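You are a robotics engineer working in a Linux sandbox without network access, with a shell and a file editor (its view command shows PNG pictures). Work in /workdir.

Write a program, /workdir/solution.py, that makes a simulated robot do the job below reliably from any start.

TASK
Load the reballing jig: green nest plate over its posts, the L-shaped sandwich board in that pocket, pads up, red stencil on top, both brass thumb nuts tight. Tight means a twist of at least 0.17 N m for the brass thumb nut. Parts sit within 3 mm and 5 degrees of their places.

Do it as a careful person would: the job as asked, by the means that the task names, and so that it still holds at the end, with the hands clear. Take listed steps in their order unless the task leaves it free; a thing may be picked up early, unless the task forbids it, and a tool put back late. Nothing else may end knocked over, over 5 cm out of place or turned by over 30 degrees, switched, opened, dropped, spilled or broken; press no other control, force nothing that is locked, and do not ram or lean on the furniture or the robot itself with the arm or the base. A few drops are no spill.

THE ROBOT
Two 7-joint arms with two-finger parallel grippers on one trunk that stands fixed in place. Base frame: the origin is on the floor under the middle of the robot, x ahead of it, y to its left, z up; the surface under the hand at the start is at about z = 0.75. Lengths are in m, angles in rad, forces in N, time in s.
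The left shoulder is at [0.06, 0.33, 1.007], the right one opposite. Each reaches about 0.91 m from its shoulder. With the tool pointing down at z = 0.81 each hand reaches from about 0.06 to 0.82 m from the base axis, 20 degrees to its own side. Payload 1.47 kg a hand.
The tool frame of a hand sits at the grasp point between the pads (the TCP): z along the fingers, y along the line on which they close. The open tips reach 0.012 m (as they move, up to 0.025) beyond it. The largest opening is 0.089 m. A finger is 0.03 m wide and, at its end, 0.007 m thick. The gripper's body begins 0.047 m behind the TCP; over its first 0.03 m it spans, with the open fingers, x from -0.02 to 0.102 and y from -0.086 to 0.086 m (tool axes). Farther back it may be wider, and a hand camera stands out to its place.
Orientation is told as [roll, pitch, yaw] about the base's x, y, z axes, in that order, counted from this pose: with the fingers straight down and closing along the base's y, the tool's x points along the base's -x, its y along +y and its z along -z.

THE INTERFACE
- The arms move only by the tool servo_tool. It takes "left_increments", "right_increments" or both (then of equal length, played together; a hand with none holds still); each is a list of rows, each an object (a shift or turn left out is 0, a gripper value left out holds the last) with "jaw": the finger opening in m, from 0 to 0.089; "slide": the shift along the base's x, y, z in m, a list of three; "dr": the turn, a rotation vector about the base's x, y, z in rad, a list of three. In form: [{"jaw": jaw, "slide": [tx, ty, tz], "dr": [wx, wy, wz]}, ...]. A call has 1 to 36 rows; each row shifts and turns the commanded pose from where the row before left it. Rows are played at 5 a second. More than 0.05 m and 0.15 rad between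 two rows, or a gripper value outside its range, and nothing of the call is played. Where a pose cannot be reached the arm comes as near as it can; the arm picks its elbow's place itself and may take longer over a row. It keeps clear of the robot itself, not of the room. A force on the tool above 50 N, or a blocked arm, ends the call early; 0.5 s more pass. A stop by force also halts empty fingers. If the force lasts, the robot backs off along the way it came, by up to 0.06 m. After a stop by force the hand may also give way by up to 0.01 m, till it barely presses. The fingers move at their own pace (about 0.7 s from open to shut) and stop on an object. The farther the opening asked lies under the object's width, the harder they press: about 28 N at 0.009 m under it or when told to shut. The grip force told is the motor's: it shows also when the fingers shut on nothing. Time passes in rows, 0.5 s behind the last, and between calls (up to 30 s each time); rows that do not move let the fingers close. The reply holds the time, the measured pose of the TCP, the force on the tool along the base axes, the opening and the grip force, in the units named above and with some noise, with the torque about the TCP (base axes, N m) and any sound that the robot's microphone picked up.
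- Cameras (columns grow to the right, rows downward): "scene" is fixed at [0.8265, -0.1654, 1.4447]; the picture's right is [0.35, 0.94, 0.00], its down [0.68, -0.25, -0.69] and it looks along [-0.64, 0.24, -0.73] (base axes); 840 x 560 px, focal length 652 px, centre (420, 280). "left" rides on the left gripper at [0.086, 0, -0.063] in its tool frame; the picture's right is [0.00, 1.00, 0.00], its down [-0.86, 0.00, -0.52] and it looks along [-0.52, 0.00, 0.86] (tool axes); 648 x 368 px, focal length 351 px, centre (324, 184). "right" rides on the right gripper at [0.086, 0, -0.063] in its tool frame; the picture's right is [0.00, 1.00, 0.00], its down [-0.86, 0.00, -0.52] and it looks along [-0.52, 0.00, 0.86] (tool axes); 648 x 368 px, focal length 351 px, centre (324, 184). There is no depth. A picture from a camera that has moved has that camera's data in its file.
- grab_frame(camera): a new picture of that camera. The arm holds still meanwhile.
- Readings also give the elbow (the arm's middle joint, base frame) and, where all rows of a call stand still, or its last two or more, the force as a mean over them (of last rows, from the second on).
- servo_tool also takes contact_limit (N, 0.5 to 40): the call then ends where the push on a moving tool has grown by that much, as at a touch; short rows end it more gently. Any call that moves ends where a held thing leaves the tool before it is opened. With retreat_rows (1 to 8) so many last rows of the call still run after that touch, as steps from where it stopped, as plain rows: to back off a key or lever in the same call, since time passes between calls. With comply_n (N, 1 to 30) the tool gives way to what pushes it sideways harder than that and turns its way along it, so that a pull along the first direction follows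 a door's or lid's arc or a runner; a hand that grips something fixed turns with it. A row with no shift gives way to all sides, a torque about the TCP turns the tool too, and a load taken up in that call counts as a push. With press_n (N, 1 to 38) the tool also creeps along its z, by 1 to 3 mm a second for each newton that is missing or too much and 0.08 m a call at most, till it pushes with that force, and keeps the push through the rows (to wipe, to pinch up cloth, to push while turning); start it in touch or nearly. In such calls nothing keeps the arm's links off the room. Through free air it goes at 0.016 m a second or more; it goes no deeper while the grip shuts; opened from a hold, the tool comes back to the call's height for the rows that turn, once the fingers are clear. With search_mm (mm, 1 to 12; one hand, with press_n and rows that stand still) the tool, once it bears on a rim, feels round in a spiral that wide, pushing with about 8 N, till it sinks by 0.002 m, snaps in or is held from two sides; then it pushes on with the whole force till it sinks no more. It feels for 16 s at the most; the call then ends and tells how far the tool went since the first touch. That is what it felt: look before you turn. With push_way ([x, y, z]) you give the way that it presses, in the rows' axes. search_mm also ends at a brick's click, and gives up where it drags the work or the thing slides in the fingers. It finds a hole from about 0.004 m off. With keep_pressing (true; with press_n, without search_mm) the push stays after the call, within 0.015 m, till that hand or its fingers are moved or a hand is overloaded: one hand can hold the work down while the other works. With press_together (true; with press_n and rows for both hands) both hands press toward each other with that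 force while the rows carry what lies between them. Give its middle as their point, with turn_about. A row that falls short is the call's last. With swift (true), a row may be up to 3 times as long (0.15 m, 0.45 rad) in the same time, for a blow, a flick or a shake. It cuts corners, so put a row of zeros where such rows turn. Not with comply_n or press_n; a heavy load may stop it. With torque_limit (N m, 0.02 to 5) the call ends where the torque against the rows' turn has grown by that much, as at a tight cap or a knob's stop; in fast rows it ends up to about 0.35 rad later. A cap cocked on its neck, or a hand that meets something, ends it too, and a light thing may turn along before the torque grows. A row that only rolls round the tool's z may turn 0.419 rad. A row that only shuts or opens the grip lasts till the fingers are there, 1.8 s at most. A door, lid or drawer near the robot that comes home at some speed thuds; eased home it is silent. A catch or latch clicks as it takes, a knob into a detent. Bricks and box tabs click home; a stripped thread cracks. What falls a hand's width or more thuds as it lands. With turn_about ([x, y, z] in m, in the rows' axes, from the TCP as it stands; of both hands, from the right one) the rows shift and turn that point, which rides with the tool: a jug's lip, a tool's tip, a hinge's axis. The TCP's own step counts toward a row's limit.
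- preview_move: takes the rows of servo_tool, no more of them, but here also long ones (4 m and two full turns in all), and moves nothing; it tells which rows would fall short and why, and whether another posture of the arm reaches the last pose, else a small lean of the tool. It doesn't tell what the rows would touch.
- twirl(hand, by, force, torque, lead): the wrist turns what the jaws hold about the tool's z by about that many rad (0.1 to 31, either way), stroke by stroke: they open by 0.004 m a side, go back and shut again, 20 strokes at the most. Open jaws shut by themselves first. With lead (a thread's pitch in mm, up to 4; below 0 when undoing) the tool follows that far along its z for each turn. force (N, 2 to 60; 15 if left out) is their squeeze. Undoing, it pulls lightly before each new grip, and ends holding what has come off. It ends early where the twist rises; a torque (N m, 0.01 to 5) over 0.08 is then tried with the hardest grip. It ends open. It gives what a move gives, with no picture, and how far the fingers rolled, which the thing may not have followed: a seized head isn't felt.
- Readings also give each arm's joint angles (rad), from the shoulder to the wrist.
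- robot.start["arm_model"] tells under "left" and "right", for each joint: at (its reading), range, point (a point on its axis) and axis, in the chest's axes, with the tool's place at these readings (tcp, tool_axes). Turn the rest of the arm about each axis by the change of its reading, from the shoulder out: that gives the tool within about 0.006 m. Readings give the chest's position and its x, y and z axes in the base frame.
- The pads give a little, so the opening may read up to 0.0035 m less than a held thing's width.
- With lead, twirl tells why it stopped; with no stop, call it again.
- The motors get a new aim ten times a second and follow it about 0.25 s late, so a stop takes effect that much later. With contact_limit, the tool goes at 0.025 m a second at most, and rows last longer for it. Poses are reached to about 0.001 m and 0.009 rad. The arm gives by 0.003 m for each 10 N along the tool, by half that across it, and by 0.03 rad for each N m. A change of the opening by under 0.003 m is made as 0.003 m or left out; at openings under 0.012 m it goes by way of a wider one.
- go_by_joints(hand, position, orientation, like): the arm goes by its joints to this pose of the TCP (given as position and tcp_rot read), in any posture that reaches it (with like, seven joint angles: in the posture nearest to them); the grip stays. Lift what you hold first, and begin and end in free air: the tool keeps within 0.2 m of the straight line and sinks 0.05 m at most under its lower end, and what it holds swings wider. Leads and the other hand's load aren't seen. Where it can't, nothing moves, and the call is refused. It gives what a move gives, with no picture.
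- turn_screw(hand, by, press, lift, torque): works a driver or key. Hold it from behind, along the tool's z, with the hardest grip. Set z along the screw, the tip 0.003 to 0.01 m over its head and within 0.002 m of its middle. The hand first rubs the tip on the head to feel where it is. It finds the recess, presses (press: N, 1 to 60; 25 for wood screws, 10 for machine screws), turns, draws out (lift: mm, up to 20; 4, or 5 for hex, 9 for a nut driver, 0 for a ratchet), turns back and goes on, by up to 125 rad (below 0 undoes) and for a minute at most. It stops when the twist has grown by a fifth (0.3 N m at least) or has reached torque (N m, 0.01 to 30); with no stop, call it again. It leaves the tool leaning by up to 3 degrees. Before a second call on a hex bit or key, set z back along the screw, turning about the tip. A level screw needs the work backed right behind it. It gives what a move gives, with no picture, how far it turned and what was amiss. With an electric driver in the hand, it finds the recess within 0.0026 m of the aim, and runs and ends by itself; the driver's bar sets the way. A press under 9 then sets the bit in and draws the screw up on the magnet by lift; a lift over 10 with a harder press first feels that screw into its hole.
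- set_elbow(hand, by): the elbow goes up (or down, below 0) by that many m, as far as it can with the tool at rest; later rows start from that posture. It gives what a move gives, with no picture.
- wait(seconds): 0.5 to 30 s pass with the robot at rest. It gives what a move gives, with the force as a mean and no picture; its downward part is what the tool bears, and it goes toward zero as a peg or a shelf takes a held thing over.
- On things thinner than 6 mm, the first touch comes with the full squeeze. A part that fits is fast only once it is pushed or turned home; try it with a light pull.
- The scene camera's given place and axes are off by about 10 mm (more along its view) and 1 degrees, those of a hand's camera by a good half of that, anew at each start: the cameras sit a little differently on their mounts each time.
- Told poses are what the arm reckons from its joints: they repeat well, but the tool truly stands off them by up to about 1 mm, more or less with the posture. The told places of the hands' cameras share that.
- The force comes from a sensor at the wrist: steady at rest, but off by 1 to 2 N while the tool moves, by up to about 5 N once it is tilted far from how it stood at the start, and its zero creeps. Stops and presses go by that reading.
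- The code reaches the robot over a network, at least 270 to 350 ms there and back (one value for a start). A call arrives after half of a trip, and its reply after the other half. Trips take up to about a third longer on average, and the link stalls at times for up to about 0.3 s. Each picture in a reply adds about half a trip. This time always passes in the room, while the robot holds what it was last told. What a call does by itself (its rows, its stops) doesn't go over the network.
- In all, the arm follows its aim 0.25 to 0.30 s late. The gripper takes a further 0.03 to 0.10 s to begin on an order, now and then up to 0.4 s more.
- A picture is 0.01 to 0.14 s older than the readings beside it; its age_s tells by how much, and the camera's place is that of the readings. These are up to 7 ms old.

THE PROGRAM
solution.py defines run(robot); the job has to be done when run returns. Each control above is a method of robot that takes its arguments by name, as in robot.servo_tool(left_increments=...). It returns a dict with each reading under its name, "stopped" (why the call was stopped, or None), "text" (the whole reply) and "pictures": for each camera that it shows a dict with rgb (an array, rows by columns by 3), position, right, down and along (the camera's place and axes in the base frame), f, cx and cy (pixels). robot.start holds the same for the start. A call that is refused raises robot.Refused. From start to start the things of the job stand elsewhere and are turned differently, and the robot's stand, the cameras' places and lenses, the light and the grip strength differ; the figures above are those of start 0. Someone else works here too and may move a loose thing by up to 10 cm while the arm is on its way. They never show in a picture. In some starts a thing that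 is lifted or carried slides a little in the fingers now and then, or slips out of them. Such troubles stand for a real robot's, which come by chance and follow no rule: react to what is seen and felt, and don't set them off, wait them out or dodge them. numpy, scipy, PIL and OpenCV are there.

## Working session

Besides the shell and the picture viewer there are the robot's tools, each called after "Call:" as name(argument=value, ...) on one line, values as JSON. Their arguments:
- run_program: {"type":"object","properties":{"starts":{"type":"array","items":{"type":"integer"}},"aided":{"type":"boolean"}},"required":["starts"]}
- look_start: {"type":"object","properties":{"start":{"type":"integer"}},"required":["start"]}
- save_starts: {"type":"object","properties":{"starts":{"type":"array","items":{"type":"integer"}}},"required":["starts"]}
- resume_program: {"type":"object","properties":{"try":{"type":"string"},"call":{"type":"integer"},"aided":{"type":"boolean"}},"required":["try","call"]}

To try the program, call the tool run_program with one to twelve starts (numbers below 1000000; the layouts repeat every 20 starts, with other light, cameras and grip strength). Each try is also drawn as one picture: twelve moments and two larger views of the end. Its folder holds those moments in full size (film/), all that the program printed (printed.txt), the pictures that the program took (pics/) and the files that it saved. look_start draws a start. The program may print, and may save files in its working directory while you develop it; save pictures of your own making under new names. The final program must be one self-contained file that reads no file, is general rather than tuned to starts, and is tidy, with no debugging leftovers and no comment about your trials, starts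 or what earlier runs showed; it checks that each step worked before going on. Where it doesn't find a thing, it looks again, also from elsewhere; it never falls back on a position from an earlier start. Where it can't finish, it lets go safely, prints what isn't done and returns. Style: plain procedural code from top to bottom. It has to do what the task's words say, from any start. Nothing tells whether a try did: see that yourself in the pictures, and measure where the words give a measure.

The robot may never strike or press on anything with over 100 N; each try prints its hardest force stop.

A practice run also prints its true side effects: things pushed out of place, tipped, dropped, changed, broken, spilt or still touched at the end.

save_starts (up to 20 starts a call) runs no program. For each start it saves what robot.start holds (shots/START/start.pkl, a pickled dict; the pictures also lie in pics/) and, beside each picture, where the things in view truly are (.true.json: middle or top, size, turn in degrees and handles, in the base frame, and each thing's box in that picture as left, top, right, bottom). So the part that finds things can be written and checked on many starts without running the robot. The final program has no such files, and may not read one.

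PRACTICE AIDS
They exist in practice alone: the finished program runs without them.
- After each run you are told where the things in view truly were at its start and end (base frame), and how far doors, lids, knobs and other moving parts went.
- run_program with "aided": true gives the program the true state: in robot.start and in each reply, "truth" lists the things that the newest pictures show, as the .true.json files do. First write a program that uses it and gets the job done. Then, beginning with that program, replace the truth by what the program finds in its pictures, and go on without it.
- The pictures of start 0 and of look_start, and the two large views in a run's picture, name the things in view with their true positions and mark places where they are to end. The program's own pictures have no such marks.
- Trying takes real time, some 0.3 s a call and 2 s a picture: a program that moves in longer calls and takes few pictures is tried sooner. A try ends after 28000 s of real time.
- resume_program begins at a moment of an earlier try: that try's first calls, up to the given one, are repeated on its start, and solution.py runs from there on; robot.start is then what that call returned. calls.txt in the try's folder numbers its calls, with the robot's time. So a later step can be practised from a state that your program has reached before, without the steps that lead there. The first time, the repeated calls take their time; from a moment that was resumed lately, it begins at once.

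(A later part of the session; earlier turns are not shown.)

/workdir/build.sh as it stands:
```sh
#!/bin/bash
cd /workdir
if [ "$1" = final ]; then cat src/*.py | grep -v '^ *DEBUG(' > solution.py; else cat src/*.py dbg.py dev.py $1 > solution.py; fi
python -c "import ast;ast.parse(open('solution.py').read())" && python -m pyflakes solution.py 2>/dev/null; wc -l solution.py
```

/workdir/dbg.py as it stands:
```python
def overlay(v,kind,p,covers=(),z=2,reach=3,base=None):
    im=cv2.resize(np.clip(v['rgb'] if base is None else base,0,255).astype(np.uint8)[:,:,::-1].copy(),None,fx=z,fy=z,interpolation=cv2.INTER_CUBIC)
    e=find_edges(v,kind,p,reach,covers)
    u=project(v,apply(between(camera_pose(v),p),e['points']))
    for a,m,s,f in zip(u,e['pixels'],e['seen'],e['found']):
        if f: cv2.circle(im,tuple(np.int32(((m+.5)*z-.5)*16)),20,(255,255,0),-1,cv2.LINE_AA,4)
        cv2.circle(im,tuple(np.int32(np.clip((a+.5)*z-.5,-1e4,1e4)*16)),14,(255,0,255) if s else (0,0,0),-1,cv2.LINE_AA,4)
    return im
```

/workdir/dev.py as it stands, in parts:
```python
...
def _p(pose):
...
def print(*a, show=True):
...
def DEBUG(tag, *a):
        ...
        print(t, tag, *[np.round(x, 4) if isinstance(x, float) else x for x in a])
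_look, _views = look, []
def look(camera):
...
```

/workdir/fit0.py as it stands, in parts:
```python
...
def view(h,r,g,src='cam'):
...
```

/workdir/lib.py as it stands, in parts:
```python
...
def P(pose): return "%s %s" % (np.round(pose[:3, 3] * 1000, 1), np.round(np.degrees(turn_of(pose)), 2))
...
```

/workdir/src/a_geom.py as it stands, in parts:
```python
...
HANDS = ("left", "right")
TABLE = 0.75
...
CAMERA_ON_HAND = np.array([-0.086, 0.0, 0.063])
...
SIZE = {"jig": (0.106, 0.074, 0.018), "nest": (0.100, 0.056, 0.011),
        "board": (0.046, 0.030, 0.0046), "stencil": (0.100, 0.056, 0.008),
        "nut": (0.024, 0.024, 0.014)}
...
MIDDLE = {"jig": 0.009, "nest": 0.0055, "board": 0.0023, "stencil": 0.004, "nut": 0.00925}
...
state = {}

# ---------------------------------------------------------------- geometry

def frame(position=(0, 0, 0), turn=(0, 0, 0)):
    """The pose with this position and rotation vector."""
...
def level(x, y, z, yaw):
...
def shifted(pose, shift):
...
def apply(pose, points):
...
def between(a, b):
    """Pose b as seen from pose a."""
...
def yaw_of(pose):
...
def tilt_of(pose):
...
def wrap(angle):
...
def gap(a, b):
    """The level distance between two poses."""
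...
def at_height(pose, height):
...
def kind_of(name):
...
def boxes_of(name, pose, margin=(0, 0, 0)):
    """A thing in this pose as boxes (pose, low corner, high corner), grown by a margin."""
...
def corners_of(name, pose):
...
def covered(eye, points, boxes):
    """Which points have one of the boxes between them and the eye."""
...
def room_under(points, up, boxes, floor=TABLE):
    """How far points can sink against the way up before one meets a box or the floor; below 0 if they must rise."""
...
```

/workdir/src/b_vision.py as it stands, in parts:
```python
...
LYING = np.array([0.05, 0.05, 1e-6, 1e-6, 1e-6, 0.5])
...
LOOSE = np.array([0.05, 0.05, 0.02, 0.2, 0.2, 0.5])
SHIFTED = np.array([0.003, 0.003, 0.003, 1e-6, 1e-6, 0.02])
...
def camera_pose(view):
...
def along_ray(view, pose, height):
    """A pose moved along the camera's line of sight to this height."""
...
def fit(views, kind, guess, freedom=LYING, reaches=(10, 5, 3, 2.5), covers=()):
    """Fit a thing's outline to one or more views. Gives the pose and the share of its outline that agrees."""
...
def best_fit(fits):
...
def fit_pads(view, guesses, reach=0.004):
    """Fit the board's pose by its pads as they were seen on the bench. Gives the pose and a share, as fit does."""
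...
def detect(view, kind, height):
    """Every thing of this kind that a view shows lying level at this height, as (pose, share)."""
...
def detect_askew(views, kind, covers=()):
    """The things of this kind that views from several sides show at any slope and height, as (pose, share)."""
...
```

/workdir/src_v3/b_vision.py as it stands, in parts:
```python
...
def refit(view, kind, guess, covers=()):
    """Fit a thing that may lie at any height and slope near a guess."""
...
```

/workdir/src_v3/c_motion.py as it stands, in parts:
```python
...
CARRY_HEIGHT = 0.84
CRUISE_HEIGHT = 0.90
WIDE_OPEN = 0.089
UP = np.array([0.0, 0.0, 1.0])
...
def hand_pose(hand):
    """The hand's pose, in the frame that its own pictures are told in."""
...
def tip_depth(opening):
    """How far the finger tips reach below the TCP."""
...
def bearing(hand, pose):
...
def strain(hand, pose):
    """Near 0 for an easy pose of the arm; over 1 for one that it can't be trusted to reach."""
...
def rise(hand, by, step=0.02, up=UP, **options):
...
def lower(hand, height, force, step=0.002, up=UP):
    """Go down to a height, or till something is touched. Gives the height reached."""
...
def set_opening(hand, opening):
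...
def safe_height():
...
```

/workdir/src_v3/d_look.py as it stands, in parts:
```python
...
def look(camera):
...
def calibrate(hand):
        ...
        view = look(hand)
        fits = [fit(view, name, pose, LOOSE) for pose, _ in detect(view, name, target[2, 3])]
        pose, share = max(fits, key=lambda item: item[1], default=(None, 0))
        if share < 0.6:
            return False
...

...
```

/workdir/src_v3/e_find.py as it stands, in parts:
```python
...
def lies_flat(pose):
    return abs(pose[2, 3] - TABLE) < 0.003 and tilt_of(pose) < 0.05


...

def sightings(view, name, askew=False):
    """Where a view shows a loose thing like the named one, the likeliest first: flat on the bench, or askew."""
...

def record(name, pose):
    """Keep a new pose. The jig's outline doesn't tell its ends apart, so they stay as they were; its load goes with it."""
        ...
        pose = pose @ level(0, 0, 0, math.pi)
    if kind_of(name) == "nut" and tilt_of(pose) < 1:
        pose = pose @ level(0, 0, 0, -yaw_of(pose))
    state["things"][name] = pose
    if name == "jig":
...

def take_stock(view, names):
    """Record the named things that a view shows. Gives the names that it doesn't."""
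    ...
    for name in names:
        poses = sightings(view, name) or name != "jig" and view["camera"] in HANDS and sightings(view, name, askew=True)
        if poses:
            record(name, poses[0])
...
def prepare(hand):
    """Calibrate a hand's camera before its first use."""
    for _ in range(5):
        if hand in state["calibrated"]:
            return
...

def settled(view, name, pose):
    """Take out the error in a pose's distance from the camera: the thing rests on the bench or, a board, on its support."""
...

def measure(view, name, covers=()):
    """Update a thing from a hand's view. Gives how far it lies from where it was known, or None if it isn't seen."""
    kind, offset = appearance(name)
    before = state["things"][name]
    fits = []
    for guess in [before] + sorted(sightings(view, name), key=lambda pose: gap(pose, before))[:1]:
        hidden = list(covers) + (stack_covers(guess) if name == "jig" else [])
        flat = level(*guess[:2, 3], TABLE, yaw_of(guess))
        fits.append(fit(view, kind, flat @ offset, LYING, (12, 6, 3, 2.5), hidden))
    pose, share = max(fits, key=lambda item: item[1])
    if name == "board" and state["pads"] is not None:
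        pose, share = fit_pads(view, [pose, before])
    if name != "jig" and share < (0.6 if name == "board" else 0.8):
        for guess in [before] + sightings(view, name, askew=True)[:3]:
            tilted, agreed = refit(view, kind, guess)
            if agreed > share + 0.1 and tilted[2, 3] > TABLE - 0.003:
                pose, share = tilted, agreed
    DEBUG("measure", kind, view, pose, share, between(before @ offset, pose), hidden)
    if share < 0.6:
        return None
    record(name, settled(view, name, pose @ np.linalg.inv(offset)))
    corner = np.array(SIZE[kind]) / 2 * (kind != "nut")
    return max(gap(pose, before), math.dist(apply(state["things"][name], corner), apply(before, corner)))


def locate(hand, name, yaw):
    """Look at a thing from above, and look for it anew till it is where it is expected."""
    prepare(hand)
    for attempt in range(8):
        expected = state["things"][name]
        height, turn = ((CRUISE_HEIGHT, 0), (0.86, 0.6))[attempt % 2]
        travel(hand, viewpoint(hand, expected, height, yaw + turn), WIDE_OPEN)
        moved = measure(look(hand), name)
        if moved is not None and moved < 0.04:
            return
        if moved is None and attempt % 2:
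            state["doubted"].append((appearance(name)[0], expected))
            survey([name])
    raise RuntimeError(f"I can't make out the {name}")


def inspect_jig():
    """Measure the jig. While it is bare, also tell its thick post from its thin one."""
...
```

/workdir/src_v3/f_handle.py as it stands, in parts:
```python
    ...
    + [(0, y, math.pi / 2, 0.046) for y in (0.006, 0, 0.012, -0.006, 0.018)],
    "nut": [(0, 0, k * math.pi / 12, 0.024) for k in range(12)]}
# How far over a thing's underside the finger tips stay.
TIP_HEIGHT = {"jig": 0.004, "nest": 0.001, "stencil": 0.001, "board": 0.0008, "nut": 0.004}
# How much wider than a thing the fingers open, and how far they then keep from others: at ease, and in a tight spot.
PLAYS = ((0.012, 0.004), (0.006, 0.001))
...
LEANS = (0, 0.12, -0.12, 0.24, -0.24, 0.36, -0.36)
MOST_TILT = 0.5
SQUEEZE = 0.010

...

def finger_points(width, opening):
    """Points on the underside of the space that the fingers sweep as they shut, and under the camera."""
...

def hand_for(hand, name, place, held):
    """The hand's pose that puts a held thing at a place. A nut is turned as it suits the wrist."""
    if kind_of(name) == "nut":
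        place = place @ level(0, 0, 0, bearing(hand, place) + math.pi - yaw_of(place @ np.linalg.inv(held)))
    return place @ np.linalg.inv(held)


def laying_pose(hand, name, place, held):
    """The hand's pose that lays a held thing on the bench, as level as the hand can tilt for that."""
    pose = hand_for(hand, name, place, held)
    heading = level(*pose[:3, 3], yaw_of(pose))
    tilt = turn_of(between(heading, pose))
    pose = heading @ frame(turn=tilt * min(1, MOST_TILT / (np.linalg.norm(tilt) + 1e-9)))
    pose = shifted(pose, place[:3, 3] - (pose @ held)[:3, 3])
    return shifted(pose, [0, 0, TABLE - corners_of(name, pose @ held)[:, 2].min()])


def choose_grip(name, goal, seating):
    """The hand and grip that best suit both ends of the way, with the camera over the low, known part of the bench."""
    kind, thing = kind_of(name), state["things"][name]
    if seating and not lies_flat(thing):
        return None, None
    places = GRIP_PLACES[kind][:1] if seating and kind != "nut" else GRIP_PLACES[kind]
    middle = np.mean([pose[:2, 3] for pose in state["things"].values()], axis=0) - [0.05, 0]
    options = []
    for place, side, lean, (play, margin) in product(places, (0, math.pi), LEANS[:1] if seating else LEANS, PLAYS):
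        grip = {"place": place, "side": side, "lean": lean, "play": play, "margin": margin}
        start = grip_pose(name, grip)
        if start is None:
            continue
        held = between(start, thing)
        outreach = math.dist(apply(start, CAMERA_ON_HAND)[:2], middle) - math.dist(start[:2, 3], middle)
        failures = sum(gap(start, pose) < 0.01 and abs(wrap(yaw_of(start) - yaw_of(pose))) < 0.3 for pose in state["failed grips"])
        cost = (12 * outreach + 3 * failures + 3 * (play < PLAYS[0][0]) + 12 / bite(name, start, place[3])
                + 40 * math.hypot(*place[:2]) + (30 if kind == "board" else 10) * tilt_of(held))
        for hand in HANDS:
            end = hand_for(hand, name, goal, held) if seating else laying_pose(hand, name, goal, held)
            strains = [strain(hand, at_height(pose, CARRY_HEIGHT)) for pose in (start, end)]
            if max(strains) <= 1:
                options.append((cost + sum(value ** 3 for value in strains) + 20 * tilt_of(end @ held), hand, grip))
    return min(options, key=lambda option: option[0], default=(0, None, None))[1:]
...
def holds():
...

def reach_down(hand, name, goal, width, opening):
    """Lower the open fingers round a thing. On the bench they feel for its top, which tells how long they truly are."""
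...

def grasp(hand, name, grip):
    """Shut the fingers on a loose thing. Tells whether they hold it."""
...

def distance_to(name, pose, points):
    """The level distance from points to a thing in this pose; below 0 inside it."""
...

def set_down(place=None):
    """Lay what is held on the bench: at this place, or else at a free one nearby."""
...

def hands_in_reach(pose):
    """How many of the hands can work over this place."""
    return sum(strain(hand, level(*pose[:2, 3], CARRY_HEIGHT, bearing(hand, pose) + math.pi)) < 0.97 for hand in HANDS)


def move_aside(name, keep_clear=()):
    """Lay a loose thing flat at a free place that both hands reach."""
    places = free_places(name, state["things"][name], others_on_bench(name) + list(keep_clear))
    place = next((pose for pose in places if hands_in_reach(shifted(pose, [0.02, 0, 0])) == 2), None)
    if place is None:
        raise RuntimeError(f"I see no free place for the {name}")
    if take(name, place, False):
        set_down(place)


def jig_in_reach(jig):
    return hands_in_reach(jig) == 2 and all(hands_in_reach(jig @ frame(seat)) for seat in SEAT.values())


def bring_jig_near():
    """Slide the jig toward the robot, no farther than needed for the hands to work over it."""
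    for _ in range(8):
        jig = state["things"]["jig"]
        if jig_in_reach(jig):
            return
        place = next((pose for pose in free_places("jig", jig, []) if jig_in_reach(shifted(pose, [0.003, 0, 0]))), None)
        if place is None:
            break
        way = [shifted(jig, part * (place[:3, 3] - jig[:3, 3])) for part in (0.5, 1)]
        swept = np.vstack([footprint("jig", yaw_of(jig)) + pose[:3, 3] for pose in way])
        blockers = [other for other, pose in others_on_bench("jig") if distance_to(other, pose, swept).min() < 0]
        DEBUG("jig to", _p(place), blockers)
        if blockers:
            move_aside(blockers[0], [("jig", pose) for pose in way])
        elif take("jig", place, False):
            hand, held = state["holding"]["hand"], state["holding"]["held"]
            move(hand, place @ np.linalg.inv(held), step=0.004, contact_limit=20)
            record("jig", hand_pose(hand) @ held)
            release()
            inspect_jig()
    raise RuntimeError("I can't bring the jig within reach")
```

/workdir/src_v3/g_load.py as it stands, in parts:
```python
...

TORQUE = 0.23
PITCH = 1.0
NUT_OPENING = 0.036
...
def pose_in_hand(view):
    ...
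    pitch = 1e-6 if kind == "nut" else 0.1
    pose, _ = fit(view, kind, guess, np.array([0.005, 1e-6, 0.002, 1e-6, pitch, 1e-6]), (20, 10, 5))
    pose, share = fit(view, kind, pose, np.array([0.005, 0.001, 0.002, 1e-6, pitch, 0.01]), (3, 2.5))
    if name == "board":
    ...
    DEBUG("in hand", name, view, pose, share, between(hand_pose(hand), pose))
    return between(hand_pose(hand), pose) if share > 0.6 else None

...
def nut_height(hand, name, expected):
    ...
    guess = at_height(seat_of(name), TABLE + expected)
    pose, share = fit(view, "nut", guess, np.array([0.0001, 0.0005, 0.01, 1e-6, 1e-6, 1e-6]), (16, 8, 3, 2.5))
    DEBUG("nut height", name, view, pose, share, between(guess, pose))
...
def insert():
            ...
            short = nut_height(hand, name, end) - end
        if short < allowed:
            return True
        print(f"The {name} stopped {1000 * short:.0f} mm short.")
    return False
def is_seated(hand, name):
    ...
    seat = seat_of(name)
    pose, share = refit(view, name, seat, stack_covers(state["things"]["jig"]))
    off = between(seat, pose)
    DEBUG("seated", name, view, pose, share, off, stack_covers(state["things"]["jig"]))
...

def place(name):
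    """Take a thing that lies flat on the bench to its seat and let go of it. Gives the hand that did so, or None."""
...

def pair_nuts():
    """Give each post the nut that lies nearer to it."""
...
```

```bash
cd /workdir && cat > ed.py <<'E'
def sub(path, old, new, count=1):
    s=open('src/'+path).read()
    assert s.count(old)>=1, (path, old)
    assert count!=1 or s.count(old)==1, (path, old, s.count(old))
    open('src/'+path,'w').write(s.replace(old,new))
def cut(path, start, end, new):
    s=open('src/'+path).read()
    i=s.index(start); j=s.index(end,i) if end else len(s)
    open('src/'+path,'w').write(s[:i]+new+s[j:])
a,b,c,d,e,f,g='a_geom.py b_vision.py c_motion.py d_look.py e_find.py f_handle.py g_load.py'.split()
E
python - <<'E'
from ed import *
sub(d,'''        fits = [fit(view, name, pose, LOOSE) for pose, _ in detect(view, name, target[2, 3])]
        pose, share = max(fits, key=lambda item: item[1], default=(None, 0))
''','''        pose, share = best_fit(fit([view], name, pose, LOOSE) for pose, _ in detect(view, name, target[2, 3]))
''')
sub(e,'''    return abs(pose[2, 3] - TABLE) < 0.003 and tilt_of(pose) < 0.05
''','''    return abs(pose[2, 3] - TABLE) < 1e-6 and tilt_of(pose) < 1e-3
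''')
cut(e,'def sightings','def record','''def twin_of(name):
    """The pose of the other nut, in a list; for other things an empty one."""
    return [pose for other, pose in state["things"].items() if other != name and kind_of(other) == kind_of(name)]


def sightings(view, name):
    """Where a view shows a thing like the named one flat on the bench, the likeliest first."""
    kind, offset = appearance(name)
    eye = camera_pose(view)[:3, 3]
    mounted = [box for pose in twin_of(name) if not lies_flat(pose) for box in boxes_of(name, pose, 0.008)]
    kit = [pose for other, pose in state["things"].items() if other != name]
    found = []
    for pose, share in detect(view, kind, TABLE + offset[2, 3]):
        share -= 2 * max(0, min((gap(pose, other) for other in kit), default=0) - 0.2)
        if view["camera"] == "scene":
            share -= 0.2 * sum(other == kind and gap(pose, place) < 0.03 for other, place in state["doubted"])
        if share > 0.45 and not covered(eye, pose[None, :3, 3], mounted)[0]:
            found.append((share, pose @ np.linalg.inv(offset)))
    poses = [pose for _, pose in sorted(found, key=lambda item: -item[0])]
    for twin in filter(lies_flat, twin_of(name)):
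        if len(poses) > 1:
            poses.pop(int(np.argmin([gap(pose, twin) for pose in poses])))
        else:
            poses = [pose for pose in poses if gap(pose, twin) > (0.03 if view["camera"] == "scene" else 0.012)]
    return poses


''')
sub(e,'''    if kind_of(name) == "nut" and tilt_of(pose) < 1:
        pose = pose @ level(0, 0, 0, -yaw_of(pose))
''','''    if kind_of(name) == "nut":
        pose = level(*pose[:3, 3], math.atan2(pose[1, 2], pose[0, 2])) @ frame(turn=(0, tilt_of(pose), 0))
''')
sub(e,'''        poses = sightings(view, name) or name != "jig" and view["camera"] in HANDS and sightings(view, name, askew=True)
''','''        poses = sightings(view, name)
''')
cut(e,'def settled','def inspect_jig','''def measure(view, name, covers=()):
    """Update a thing's place from a hand's view. Gives how far it lies from where it was known, or None if it isn't seen."""
    kind, offset = appearance(name)
    before = state["things"][name]
    hidden = list(covers)
    if lies_flat(before):
        guesses = [before] + sorted(sightings(view, name), key=lambda pose: gap(pose, before))[:1]
        pose, share = best_fit(fit([view], kind, guess @ offset, LYING, (12, 6, 3, 2.5),
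                                   list(covers) + (stack_covers(guess) if name == "jig" else [])) for guess in guesses)
        pose = level(*pose[:2, 3], TABLE, yaw_of(pose))
    else:
        pose, share = fit_pads(view, [before]) if name == "board" else fit([view], kind, before, SHIFTED)
        pose = along_ray(view, pose, before[2, 3])
    DEBUG("measure", kind, view, pose @ offset, share, between(before, pose), hidden)
    if share < 0.6:
        return None
    record(name, pose)
    corner = np.array(SIZE[kind]) / 2 * (kind != "nut")
    return max(gap(pose, before), math.dist(apply(pose, corner), apply(before, corner)))


def search_again(name):
    """Look for a thing from afar, since it isn't where it was expected."""
    state["doubted"].append((appearance(name)[0], state["things"][name]))
    survey([name])


def locate(hand, name, yaw):
    """Look at a thing that lies flat, and look for it anew till it is where it is expected."""
    prepare(hand)
    for attempt in range(8):
        height, turn = ((CRUISE_HEIGHT, 0), (0.86, 0.6))[attempt % 2]
        travel(hand, viewpoint(hand, state["things"][name], height, yaw + turn), WIDE_OPEN)
        moved = measure(look(hand), name)
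        if moved is not None and moved < 0.04:
            return
        if moved is None and attempt % 2:
            search_again(name) if name == "jig" else examine(name)
            if name != "jig":
                return
    raise RuntimeError(f"I can't make out the {name}")


def settled(name, pose):
    """Take the small errors out of the pose of a thing that rests on the bench."""
    heights = corners_of(name, pose)[:, 2]
    if abs(pose[2, 3] - TABLE) < 0.002 and tilt_of(pose) * SIZE[kind_of(name)][0] < 0.004:
        return level(*pose[:2, 3], TABLE, yaw_of(pose))
    return shifted(pose, [0, 0, max(0, TABLE - heights.min())])


def examine(name):
    """Look from three sides at a thing that may lie at any slope and height, and look for it anew if it isn't there."""
    kind = kind_of(name)
    for attempt in range(8):
        expected = state["things"][name]
        hand = nearer_hand(expected)
        prepare(hand)
        views = []
        for roll in np.array([1.3, 0, -1.3]) + (0, 0.6, -0.6)[attempt % 3]:
            yaw = bearing(hand, expected) + math.pi + roll
            travel(hand, viewpoint(hand, expected, (0.87, 0.92)[attempt % 2], yaw), WIDE_OPEN)
            views.append(look(hand))
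        found = detect_askew(views, kind, stack_covers(state["things"]["jig"]))
        poses = [pose for pose, share in found if share > 0.6 and all(gap(pose, twin) > 0.012 for twin in twin_of(name))]
        for pose, share in found: DEBUG("examined", kind, views[1], pose, share, between(expected, pose))
        if poses:
            record(name, settled(name, min(poses, key=lambda pose: gap(pose, expected))))
            if gap(state["things"][name], expected) < 0.04:
                return
        elif attempt % 2:
            search_again(name)
    raise RuntimeError(f"I can't make out the {name}")


''')
sub(e,'''        for pose, share in found: DEBUG("examined", kind, views[1], pose, share, between(expected, pose))
''','''        DEBUG_ALL("examined", kind, views[1], found, expected)
''')

cut(f,'    "nut": [(0, 0, k','# How much wider','''    "nut": [(x * math.cos(turn), x * math.sin(turn), turn, 0.024)
            for x in (0, 0.005, -0.005, 0.009, -0.009) for turn in np.arange(12) * math.pi / 12]}
# How far under the middle of a thing the finger tips reach, and how far over the bench they stay.
TIP_DROP = {"jig": 0.005, "nest": 0.0045, "stencil": 0.003, "board": 0.0015, "nut": 0.00525}
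TIP_FLOOR = 0.0008
''')
sub(f,'''MOST_TILT = 0.5
''','''# How far the hand tilts at the most: any way, and with the camera going up.
MOST_TILT, MOST_LEAN = 0.5, 1.05
''')
cut(f,'def finger_points','def hand_for','''def hand_points(width, opening):
    """Points on the underside of the space that the fingers sweep as they shut, and of the camera and the gripper."""
    rows = [(y, 0) for y in np.linspace(width / 2, opening / 2 + 0.007, 6)] + [(opening / 2 + 0.012, 0.018)]
    fingers = [(x, side * y, z - tip_depth(width)) for x in np.linspace(-0.015, 0.015, 11) for y, z in rows for side in (1, -1)]
    camera = [(-0.102, y, 0.04) for y in (-0.025, 0.025)]
    body = [(0.04, y, z) for y in np.linspace(-0.06, 0.06, 5) for z in (0.075, 0.1, 0.125, 0.15)]
    return np.array(fingers + camera + body)


def bite(name, pose, width):
    """On how many of their points, 2 mm apart, the pads of a hand in this pose bear on a thing; the lesser of the two."""
    counts = []
    for side in (1, -1):
        pad = [(x, side * (width / 2 - 0.002), z - tip_depth(width))
               for x in np.linspace(-0.013, 0.013, 14) for z in (0.0033, 0.005, 0.007)]
        points = apply(between(state["things"][name], pose), pad)
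        inside = np.any([((points > low) & (points < high)).all(axis=1) for _, low, high in boxes_of(name, pose)], axis=0)
        if kind_of(name) == "nut":
            inside &= np.hypot(points[:, 0], points[:, 1]) < 0.0105
        counts.append(inside.sum())
    return min(counts)


def grip_pose(name, grip):
    """The hand's pose for a grip, as deep as the things round about allow; None if that is too shallow or too steep."""
    kind = kind_of(name)
    x, y, turn, width = grip["place"]
    pose = state["things"][name] @ level(x, y, MIDDLE[kind], turn + grip["side"])
    if abs(pose[2, 1]) > math.sin(MOST_TILT):
        return None
    up = way_up(pose)
    pose[:3, 0], pose[:3, 2] = np.cross(pose[:3, 1], up), up
    pose = pose @ frame((0, 0, -TIP_DROP[kind]), (0, grip["lean"], 0)) @ frame((0, 0, tip_depth(width)))
    points = apply(pose, hand_points(width, width + grip["play"])) - 0.0004 * up
    room = room_under(points, up, boxes_round(name, grip["margin"]), TABLE + TIP_FLOOR - 0.0004)
    pose = shifted(pose, max(0, -room) * up)
    return pose if bite(name, pose, width) >= 3 else None


''')
cut(f,'def hand_for','# ------','''def hand_for(hand, name, place, held):
    """The hand's pose that puts a held thing at a place. A nut is turned as it suits the wrist."""
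    if kind_of(name) == "nut":
        place = place @ level(0, 0, 0, bearing(hand, place) + math.pi - yaw_of(place @ np.linalg.inv(held)))
    return place @ np.linalg.inv(held)


def laying_pose(hand, name, place, held):
    """The hand's pose that lays a held thing on the bench, as level as the hand can tilt for that."""
    yaw, roll, lean = Rotation.from_matrix(hand_for(hand, name, place, held)[:3, :3]).as_euler("ZXY")
    angles = yaw, np.clip(roll, -MOST_TILT, MOST_TILT), np.clip(lean, -MOST_TILT, MOST_LEAN if kind_of(name) == "nut" else MOST_TILT)
    pose = frame(turn=Rotation.from_euler("ZXY", angles).as_rotvec())
    pose = shifted(pose, place[:3, 3] - (pose @ held)[:3, 3])
    return shifted(pose, [0, 0, TABLE - corners_of(name, pose @ held)[:, 2].min()])


def choose_grip(name, seating):
    """The hand and grip that best suit seating a thing, or laying it flat; the camera keeps over the known bench."""
    kind, thing = kind_of(name), state["things"][name]
    if seating and not lies_flat(thing):
        return None, None
    places = GRIP_PLACES[kind][:12 if kind == "nut" else 1] if seating else GRIP_PLACES[kind]
    middle = np.mean([pose[:2, 3] for pose in state["things"].values()], axis=0) - [0.05, 0]
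    options = []
    for place, side, lean, (play, margin) in product(places, (0, math.pi), LEANS[:1] if seating else LEANS, PLAYS):
        grip = {"place": place, "side": side, "lean": lean, "play": play, "margin": margin}
        start = grip_pose(name, grip)
        if start is None:
            continue
        held = between(start, thing)
        outreach = math.dist(apply(start, CAMERA_ON_HAND)[:2], middle) - math.dist(start[:2, 3], middle)
        failures = sum(gap(start, pose) < 0.01 and abs(wrap(yaw_of(start) - yaw_of(pose))) < 0.3 for pose in state["failed grips"])
        cost = (12 * outreach + 3 * failures + 3 * (play < PLAYS[0][0]) + 12 / bite(name, start, place[3])
                + 40 * math.hypot(*place[:2]) + {"board": 30, "nut": 3}.get(kind, 10) * tilt_of(held))
        for hand in HANDS:
            end = hand_for(hand, name, seat_of(name), held) if seating else laying_pose(hand, name, at_height(frame(thing[:3, 3]), TABLE), held)
            strains = [strain(hand, at_height(pose, CARRY_HEIGHT)) for pose in ((start, end) if seating else (start,))]
            if max(strains) <= 1:
                options.append((cost + sum(value ** 3 for value in strains) + 20 * tilt_of(end @ held), hand, grip))
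    return min(options, key=lambda option: option[0], default=(0, None, None))[1:]


''')
cut(f,'def reach_down','def grasp','''def reach_down(hand, goal, width, opening):
    """Lower the open fingers round a thing. Near the bench they feel for its top, which tells how long they truly are."""
    up = way_up(goal)
    sag = (tip_depth(width) - tip_depth(opening)) * goal[2, 2]
    spare = apply(goal, hand_points(width, opening))[:, 2].min() - TABLE
    height = goal[2, 3] + state["tip error"][hand]
    if spare < 0.0042 and up[2] > 0.995:
        short = lower(hand, height - spare - sag - 0.005, 3.0, 0.0015) - (height - spare - sag)
        DEBUG("touch", short, spare)
        if abs(short) < 0.002 and tilt_of(goal) < 0.01:
            state["tip error"][hand] += short
        rise(hand, sag + (spare if abs(short) < 0.002 else max(spare - short, 0.0005)))
        return
    lower(hand, height, 3.0, 0.0015, up)
    if state["reply"]["stopped"]:
        rise(hand, sag + 0.0003, up=up)
        return
    for _ in range(3):
        if abs(height - hand_pose(hand)[2, 3]) > 0.0003:
            rise(hand, height - hand_pose(hand)[2, 3], up=up)


''')
sub(f,'reach_down(hand, name, goal, width, opening)','reach_down(hand, goal, width, opening)')
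cut(f,'def take','def distance_to','''def take(name, seating):
    """Look at a loose thing, grip it for seating it or for laying it flat, and lift it. Tells whether it is held."""
    hand, grip = choose_grip(name, seating)
    if hand is not None and lies_flat(state["things"][name]):
        locate(hand, name, yaw_of(grip_pose(name, grip)))
        hand, grip = choose_grip(name, seating)
    DEBUG("grip", hand, grip)
    if hand is None or not grasp(hand, name, grip):
        return False
    if name != "jig":
        lowest = corners_of(name, state["things"][name])[:, 2].min()
        rise(hand, max(0.02, safe_height() - 0.027 - lowest), 0.015)
    if not holds():
        lost()
    return state["holding"] is not None


''')
cut(f,'def set_down','def jig_in_reach','''def hands_in_reach(pose):
    """How many of the hands can work over this place."""
    return sum(strain(hand, level(*pose[:2, 3], CARRY_HEIGHT, bearing(hand, pose) + math.pi)) < 0.97 for hand in HANDS)


def laying_goals(others):
    """Poses of the hand that lay what it holds on the robot's side of the jig, in reach of both hands; the nearest first."""
    hand, name, width, held = (state["holding"][key] for key in ("hand", "name", "width", "held"))
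    points, boxes = hand_points(width, width + 0.008), boxes_round(name, 0.01)
    for place in free_places(name, hand_pose(hand) @ held, others):
        if place[0, 3] < state["things"]["jig"][0, 3] - 0.03 and hands_in_reach(shifted(place, [0.02, 0, 0])) == 2:
            goal = laying_pose(hand, name, place, held)
            if strain(hand, goal) < 0.9 and room_under(apply(goal, points), UP, boxes, 0) > 0:
                yield goal


def set_down(keep_clear=()):
    """Lay what is held on the bench at a free place, or failing that back where it came from."""
    hand, name, held = (state["holding"][key] for key in ("hand", "name", "held"))
    taken = others_on_bench(name) + list(keep_clear)
    for _ in range(5):
        goal = next(laying_goals(taken), state["things"][name] @ np.linalg.inv(held))
        DEBUG("lay", _p(goal), _p(goal @ held))
        if travel(hand, shifted(goal, [0, 0, 0.02])):
            lower(hand, goal[2, 3] - 0.012, 4.0)
        if not holds():
            lost()
            return
        if hand_pose(hand)[2, 3] < goal[2, 3] + 0.003 + 0.015 * tilt_of(goal):
            break
        taken.append((name, goal @ held))
    record(name, level(*(hand_pose(hand) @ held)[:2, 3], TABLE, yaw_of(hand_pose(hand) @ held)))
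    release()


def move_aside(name, keep_clear=()):
    """Lay a loose thing at a free place, as flat as it can be turned in one go."""
    if take(name, False):
        set_down(keep_clear)


''')
sub(f,'take("jig", place, False)','take("jig", False)')

sub(g,'fit(view, kind, guess, np','fit([view], kind, guess, np')
sub(g,'fit(view, kind, pose, np','fit([view], kind, pose, np')
sub(g,'fit(view, "nut", guess','fit([view], "nut", guess')
sub(g,'''    return between(hand_pose(hand), pose) if share > 0.6 else None''','''    return between(hand_pose(hand), pose) if share > (0.75 if kind == "nut" else 0.6) else None''')
sub(g,'''    pose, share = refit(view, name, seat, stack_covers(state["things"]["jig"]))
''','''    pose, share = fit_pads(view, [seat]) if name == "board" else fit([view], name, seat, LOOSE, (6, 3, 2.5), stack_covers(state["things"]["jig"]))
''')
sub(g,'''        if short < allowed:
            return True
''','''        if short < allowed:
            return short > -0.003
''')
sub(g,'for _ in range(8):\n        centre_on_post','for _ in range(5):\n        centre_on_post')
cut(g,'def place(name)','def pair_nuts','''def put_in(name):
    """Take a thing that lies flat on the bench to its seat and let go of it. Gives the hand that did so, or None."""
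    if not take(name, True):
        return None
    hand = state["holding"]["hand"]
    if not insert():
        if holds():
            set_down()
        else:
            lost()
        return None
    record(name, seat_of(name))
    if kind_of(name) == "nut":
        set_opening(hand, NUT_OPENING)
        state["holding"] = None
    else:
        release()
    return hand


def mount(name):
    """Put a part in its place on the jig, with new tries where it slips, jams or is moved."""
    doubts = 0
    for attempt in range(ATTEMPTS):
        hand = None
        if at_seat(name) and doubts < 2:
            hand = nearer_hand(seat_of(name))
        elif choose_grip(name, True)[0] is None:
            move_aside(name)
        else:
            doubts = 0
            hand = put_in(name)
        if hand is not None:
            if screw_down(hand, name) if kind_of(name) == "nut" else is_seated(hand, name):
                state["loaded"].append(name)
                record(name, seat_of(name))
                print(f"The {name} is in its place.")
                return
            print(f"The {name} doesn't sit right.")
            doubts += 1
        examine(name)
        if lies_flat(state["things"][name]):
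            inspect_jig()
            bring_jig_near()
    raise RuntimeError(f"I can't get the {name} into its place")


''')
sub(g,'TORQUE = 0.23\n','ATTEMPTS = 24\nTORQUE = 0.23\n')
s=open('dev.py').read()
s=s.replace('_look, _views = look, []','''def DEBUG_ALL(tag, kind, view, found, expected):
    for pose, share in found:
        DEBUG(tag, kind, view, pose, share, between(expected, pose))
        print("      tilt %.0f" % math.degrees(tilt_of(pose)), "middle", np.round(apply(pose, [0, 0, SIZE[kind][2] / 2]) * 1000, 1), show=False)
    if not found:
        print("examined: nothing", show=False)
_look, _views = look, []''')
open('dev.py','w').write(s)
s=open('build.sh').read()
s=s.replace("'^ *DEBUG('","'^ *DEBUG'")
open('build.sh','w').write(s)
E
./build.sh slip.py
cat > t20.py <<'E'
import sys,time
exec(open('lib.py').read())
state['pads']=None
def test(run,start,times,kind):
    V=views(run,start)
    vs=[v for v in V if round(v['time']) in times and v['camera']!='scene']
    t=time.time()
    for p,s in detect_askew(vs,kind): print(start,[round(v['time']) for v in vs],P(p),'tilt %.0f'%np.degrees(tilt_of(p)),np.round(apply(p,[0,0,.007])*1e3,1),round(s,2),'%.1fs'%(time.time()-t))
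test(20,1003,(670,676,709),'nut')
test(20,1003,(1677,1681),'nut')
test(20,1004,(953,956),'nut')
test(20,1004,(1326,1333,1344),'nut')
test(20,1001,(559,590,602),'nut')
test(20,1004,(168,171),'nest')
test(20,1001,(411,414),'stencil')
E
python t20.py
```

```text
1580 solution.py
1003 [670, 676, 709] [ 426.9 -203.6  764.9] [  89.73 -155.29   -0.23] tilt 179 [ 426.8 -203.6  757.9] 0.95 1.6s
1003 [1677, 1681] [421.5 -20.2 786.1] [ 10.41 -16.39   2.04] tilt 19 [419.6 -21.5 792.7] 0.82 1.6s
1003 [1677, 1681] [414.7  56.  787.6] [-0.62  0.54 -0.16] tilt 1 [414.8  56.1 794.6] 0.83 1.6s
1004 [953, 956] [455.9 -63.  780.1] [-5.73 -0.71 -0.93] tilt 6 [455.8 -62.3 787.1] 0.82 0.7s
1004 [1326, 1333, 1344] [414.2 -68.6 750.6] [-5.   -3.98 -0.47] tilt 6 [413.8 -68.  757.6] 0.84 1.1s
1001 [559, 590, 602] [331.4  43.5 746.9] [ -2.52 -13.2    0.9 ] tilt 13 [329.8  43.8 753.7] 0.93 3.4s
1001 [559, 590, 602] [407.2 -99.1 749.6] [ 2.19 -0.69  0.  ] tilt 2 [407.1 -99.4 756.6] 0.71 3.4s
1001 [559, 590, 602] [407.1 -99.  749.7] [ 2.44  0.18 -0.41] tilt 2 [407.1 -99.3 756.7] 0.71 3.4s
1004 [168, 171] [461.2  -5.2 760. ] [-21.29  -0.53   0.89] tilt 21 [461.1  -2.6 766.5] 0.93 0.6s
1001 [411, 414] [465.4  19.  788.3] [-8.43  8.21 89.75] tilt 11 [465.4  20.3 795.2] 0.97 0.7s
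```

```bash
cd /workdir && python - <<'E'
from ed import *
cut(e,'def settled','def examine','''def settle(name):
    """Take the small errors out of the pose of a thing that rests on the bench."""
    pose = state["things"][name]
    lowest = corners_of(name, pose)[:, 2].min() - TABLE
    if abs(pose[2, 3] - TABLE) < 0.002 and tilt_of(pose) * SIZE[kind_of(name)][0] < 0.004:
        record(name, level(*pose[:2, 3], TABLE, yaw_of(pose)))
    elif lowest < 0.002:
        record(name, shifted(pose, [0, 0, -lowest]))


''')
sub(e,'''            record(name, settled(name, min(poses, key=lambda pose: gap(pose, expected))))
''','''            record(name, min(poses, key=lambda pose: gap(pose, expected)))
            settle(name)
''')
sub(e,'''            search_again(name) if name == "jig" else examine(name)
            if name != "jig":
                return
''','''            if name != "jig":
                examine(name)
                return
            search_again(name)
''')
E
cat > h1.py <<'E'


import random as _r
def mount(name):
    if name != "nest":
        raise RuntimeError("test over")
    name = "nut 1"
    for k in range(4):
        for attempt in range(7):
            if lies_flat(state["things"][name]) and take(name, False):
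                break
            if not lies_flat(state["things"][name]):
                move_aside(name)
            examine(name)
            print("now", round(math.degrees(tilt_of(state["things"][name]))))
        else:
            raise RuntimeError("no recovery")
        hand = state["holding"]["hand"]
        goal = next(laying_goals(others_on_bench(name)))
        goal = at_height(level(*goal[:3, 3], bearing(hand, goal) + math.pi), 0.84 + 0.02 * _r.random()) @ frame(turn=(0, 0.8 + 0.3 * _r.random(), 0))
        travel(hand, goal)
        set_opening(hand, 0.03)
        lost()
        examine(name)
        print("fell", round(math.degrees(tilt_of(state["things"][name]))))
E
./build.sh h1.py
```

```text
1591 solution.py
```

Call:
run_program(starts=[1000,1007,1008,1011], aided=true)

```text
start 1000: the program ran to its end; ended at 765 s after 334 calls; force stops 0; side effects: none; picture: runs/021_start1000/film.png
truly, at the start (base frame, m): green nest plate middle [0.326, 0.09, 0.755], turned -95.0 degrees; sandwich board middle [0.456, -0.174, 0.752], turned -45.0 degrees; red stencil middle [0.296, -0.083, 0.754], turned -177.0 degrees; brass thumb nut middle [0.257, 0.042, 0.757], turned -71.0 degrees; brass thumb nut middle [0.425, 0.125, 0.757], turned 32.0 degrees; drinking glass middle [0.512, 0.305, 0.793], turned 90.0 degrees; battery charger plug middle [0.58, 0.39, 0.806], turned 0.0 degrees; battery charger cord middle [0.655, 0.293, 0.759]; board brush middle [0.54, -0.178, 0.753], turned 121.0 degrees; polishing cloth middle [0.564, 0.056, 0.75], its own corners [[0.649, 0.016, 0.751], [0.603, 0.136, 0.75], [0.482, 0.096, 0.751], [0.528, -0.024, 0.75]], 100% lying open; spare battery middle [0.695, 0.225, 0.752], turned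 86.0 degrees; reballing jig middle [0.415, 0.02, 0.774], turned -90.0 degrees; press weight middle [0.615, -0.24, 0.776], turned 66.0 degrees; spare battery middle [0.7, 0.145, 0.752], turned 93.0 degrees; steel parts dish middle [0.615, -0.065, 0.758], turned 90.0 degrees; old phone screen middle [0.56, -0.385, 0.751], turned 90.0 degrees
truly, at the end (base frame, m): green nest plate middle [0.326, 0.09, 0.755], turned -95.0 degrees; sandwich board middle [0.456, -0.174, 0.752], turned -45.0 degrees; red stencil middle [0.296, -0.083, 0.754], turned -177.0 degrees; brass thumb nut middle [0.257, 0.042, 0.757], turned -71.0 degrees; brass thumb nut middle [0.42, -0.107, 0.762], turned 130.0 degrees; drinking glass middle [0.512, 0.305, 0.793], turned 90.0 degrees; battery charger plug middle [0.58, 0.39, 0.806], turned 0.0 degrees; old phone screen middle [0.56, -0.385, 0.751], turned 90.0 degrees; third right small parts cabinet drawer middle [0.415, 0.595, 0.702], slid to 0.0 (shut 0.0, open 0.125)
truly, parts that move: third right small parts cabinet drawer slides from 0 (shut) to 125 (open) mm: 0 at the start, 0 to 0 on the way, 0 at the end; right mat lid turns from 0 (shut) to 150 (open) degrees: -0 at the start, -0 to -0 on the way, -0 at the end
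The left camera fits its views to 0.26 px.
The right camera fits its views to 0.20 px.
The nut 1 has slipped out of the fingers.
fell 0
The fingers didn't get hold of the nut 1.
now 0
The fingers didn't get hold of the nut 1.
now 0
The nut 1 has slipped out of the fingers.
fell 0
The fingers didn't get hold of the nut 1.
now 0
The fingers didn't get hold of the nut 1.
now 0
The fingers didn't get hold of the nut 1.
now 0
The nut 1 has slipped out of the fingers.
The right arm keeps its posture.
fell 91
now 0
The fingers didn't get hold of the nut 1.
now 0
The fingers didn't get hold of the nut 1.
now 0
The fingers didn't get hold of the nut 1.
now 0
The nut 1 has slipped out of the fingers.
fell 87
Stopped: test over
The right arm keeps its posture.
Not done: nest, board, stencil, nut 1, nut 2

start 1007: the program ran to its end; ended at 477 s after 200 calls; force stops 0; side effects: none; picture: runs/021_start1007/film.png
truly, at the start (base frame, m): green nest plate middle [0.408, 0.198, 0.755], turned -148.0 degrees; sandwich board middle [0.355, 0.042, 0.752], turned 143.0 degrees; red stencil middle [0.449, -0.235, 0.754], turned 92.0 degrees; brass thumb nut middle [0.514, -0.194, 0.757], turned -122.0 degrees; brass thumb nut middle [0.401, -0.098, 0.757], turned -64.0 degrees; reballing jig middle [0.515, 0.02, 0.774], turned -90.0 degrees; drinking glass middle [0.612, 0.305, 0.793], turned 90.0 degrees; polishing cloth middle [0.664, 0.056, 0.75], its own corners [[0.749, 0.016, 0.751], [0.703, 0.136, 0.75], [0.582, 0.096, 0.751], [0.628, -0.024, 0.75]], 100% lying open; battery charger plug middle [0.68, 0.39, 0.806], turned 0.0 degrees; steel parts dish middle [0.715, -0.065, 0.758], turned 90.0 degrees; battery charger cord middle [0.755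, 0.293, 0.759]; spare battery middle [0.8, 0.145, 0.752], turned 93.0 degrees; board brush middle [0.64, -0.178, 0.753], turned 121.0 degrees; spare battery middle [0.795, 0.225, 0.752], turned 86.0 degrees
truly, at the end (base frame, m): green nest plate middle [0.408, 0.198, 0.755], turned -148.0 degrees; sandwich board middle [0.355, 0.042, 0.752], turned 143.0 degrees; red stencil middle [0.449, -0.235, 0.754], turned 92.0 degrees; brass thumb nut middle [0.509, -0.091, 0.757], turned -145.0 degrees; brass thumb nut middle [0.401, -0.098, 0.757], turned -64.0 degrees; drinking glass middle [0.612, 0.305, 0.793], turned 90.0 degrees
The left camera fits its views to 0.45 px.
The right camera fits its views to 0.23 px.
now 0
The nut 1 has slipped out of the fingers.
fell 0
The nut 1 has slipped out of the fingers.
fell 0
The nut 1 has slipped out of the fingers.
now 87
now 0
The nut 1 has slipped out of the fingers.
fell 0
The nut 1 has slipped out of the fingers.
fell 0
Stopped: test over
Not done: nest, board, stencil, nut 1, nut 2

start 1008: the program ran to its end; ended at 521 s after 226 calls; force stops 0; side effects: none; picture: runs/021_start1008/film.png
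truly, at the start (base frame, m): green nest plate middle [0.503, 0.067, 0.755], turned -102.0 degrees; sandwich board middle [0.363, -0.042, 0.752], turned 28.0 degrees; red stencil middle [0.411, -0.281, 0.754], turned 62.0 degrees; brass thumb nut middle [0.329, -0.154, 0.757], turned 112.0 degrees; brass thumb nut middle [0.429, 0.099, 0.757], turned -158.0 degrees; drinking glass middle [0.562, 0.205, 0.793], turned 90.0 degrees; reballing jig middle [0.465, -0.08, 0.774], turned -90.0 degrees; board brush middle [0.59, -0.278, 0.753], turned 121.0 degrees; battery charger plug middle [0.63, 0.29, 0.806], turned 0.0 degrees; press weight middle [0.665, -0.34, 0.776], turned 66.0 degrees; polishing cloth middle [0.614, -0.044, 0.75], its own corners [[0.699, -0.084, 0.751], [0.653, 0.036, 0.75], [0.532, -0.004, 0.751], [0.578, -0.124, 0.75]], 100% lying open; steel parts dish middle [0.665, -0.165, 0.758], turned 90.0 degrees
truly, at the end (base frame, m): green nest plate middle [0.504, 0.067, 0.755], turned -101.0 degrees; sandwich board middle [0.363, -0.042, 0.752], turned 28.0 degrees; red stencil middle [0.411, -0.281, 0.754], turned 62.0 degrees; brass thumb nut middle [0.329, -0.154, 0.757], turned 112.0 degrees; brass thumb nut middle [0.322, -0.118, 0.757], turned -108.0 degrees; drinking glass middle [0.562, 0.205, 0.793], turned 90.0 degrees; old phone screen middle [0.61, -0.485, 0.751], turned 90.0 degrees; board brush middle [0.59, -0.278, 0.753], turned 121.0 degrees
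truly, parts that move: second right small parts cabinet drawer slides from 0 (shut) to 125 (open) mm: 0 at the start, 0 to 0 on the way, 0 at the end; third right small parts cabinet drawer slides from 0 (shut) to 125 (open) mm: 0 at the start, 0 to 0 on the way, 0 at the end; charger switch slides from 0 (shut) to 10 (open) mm: 0 at the start, 0 to 0 on the way, 0 at the end
The left camera fits its views to 0.42 px.
The right camera fits its views to 0.31 px.
The nut 1 has slipped out of the fingers.
fell 0
The nut 1 has slipped out of the fingers.
fell 0
now 0
now 0
The nut 1 has slipped out of the fingers.
fell 14
now 179
now 0
The nut 1 has slipped out of the fingers.
fell 0
Stopped: test over
Not done: nest, board, stencil, nut 1, nut 2

start 1011: the program ran to its end; ended at 610 s after 261 calls; force stops 0; side effects: none; picture: runs/021_start1011/film.png
truly, at the start (base frame, m): green nest plate middle [0.462, 0.298, 0.755], turned 86.0 degrees; sandwich board middle [0.364, 0.102, 0.752], turned -41.0 degrees; red stencil middle [0.402, -0.121, 0.754], turned -120.0 degrees; brass thumb nut middle [0.433, 0.105, 0.757], turned -131.0 degrees; brass thumb nut middle [0.472, 0.0, 0.757], turned -43.0 degrees; drinking glass middle [0.612, 0.405, 0.793], turned 90.0 degrees; reballing jig middle [0.515, 0.12, 0.774], turned -90.0 degrees; board brush middle [0.64, -0.078, 0.753], turned 121.0 degrees; battery charger plug middle [0.68, 0.49, 0.806], turned 0.0 degrees; polishing cloth middle [0.664, 0.156, 0.75], its own corners [[0.749, 0.116, 0.751], [0.703, 0.236, 0.75], [0.582, 0.196, 0.751], [0.628, 0.076, 0.75]], 100% lying open; press weight middle [0.715, -0.14, 0.776], turned 66.0 degrees; old phone screen middle [0.66,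 -0.285, 0.751], turned 90.0 degrees; battery charger cord middle [0.755, 0.393, 0.759]; steel parts dish middle [0.715, 0.035, 0.758], turned 90.0 degrees; spare battery middle [0.795, 0.325, 0.752], turned 86.0 degrees; spare battery middle [0.8, 0.245, 0.752], turned 93.0 degrees
truly, at the end (base frame, m): green nest plate middle [0.462, 0.298, 0.755], turned 86.0 degrees; sandwich board middle [0.364, 0.102, 0.752], turned -41.0 degrees; red stencil middle [0.402, -0.121, 0.754], turned -120.0 degrees; brass thumb nut middle [0.433, 0.105, 0.757], turned -131.0 degrees; brass thumb nut middle [0.514, 0.049, 0.762], turned 129.0 degrees; drinking glass middle [0.612, 0.405, 0.793], turned 90.0 degrees
The left camera fits its views to 0.31 px.
The right camera fits its views to 0.42 px.
now 0
The nut 1 has slipped out of the fingers.
now 89
now 0
The nut 1 has slipped out of the fingers.
The right arm keeps its posture.
fell 0
The nut 1 has slipped out of the fingers.
fell 0
The left arm keeps its posture.
The left arm keeps its posture.
The nut 1 has slipped out of the fingers.
The right arm keeps its posture.
fell 90
now 91
now 91
now 91
now 91
now 91
now 90
now 89
Stopped: no recovery
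The left arm keeps its posture.
Not done: nest, board, stencil, nut 1, nut 2
```

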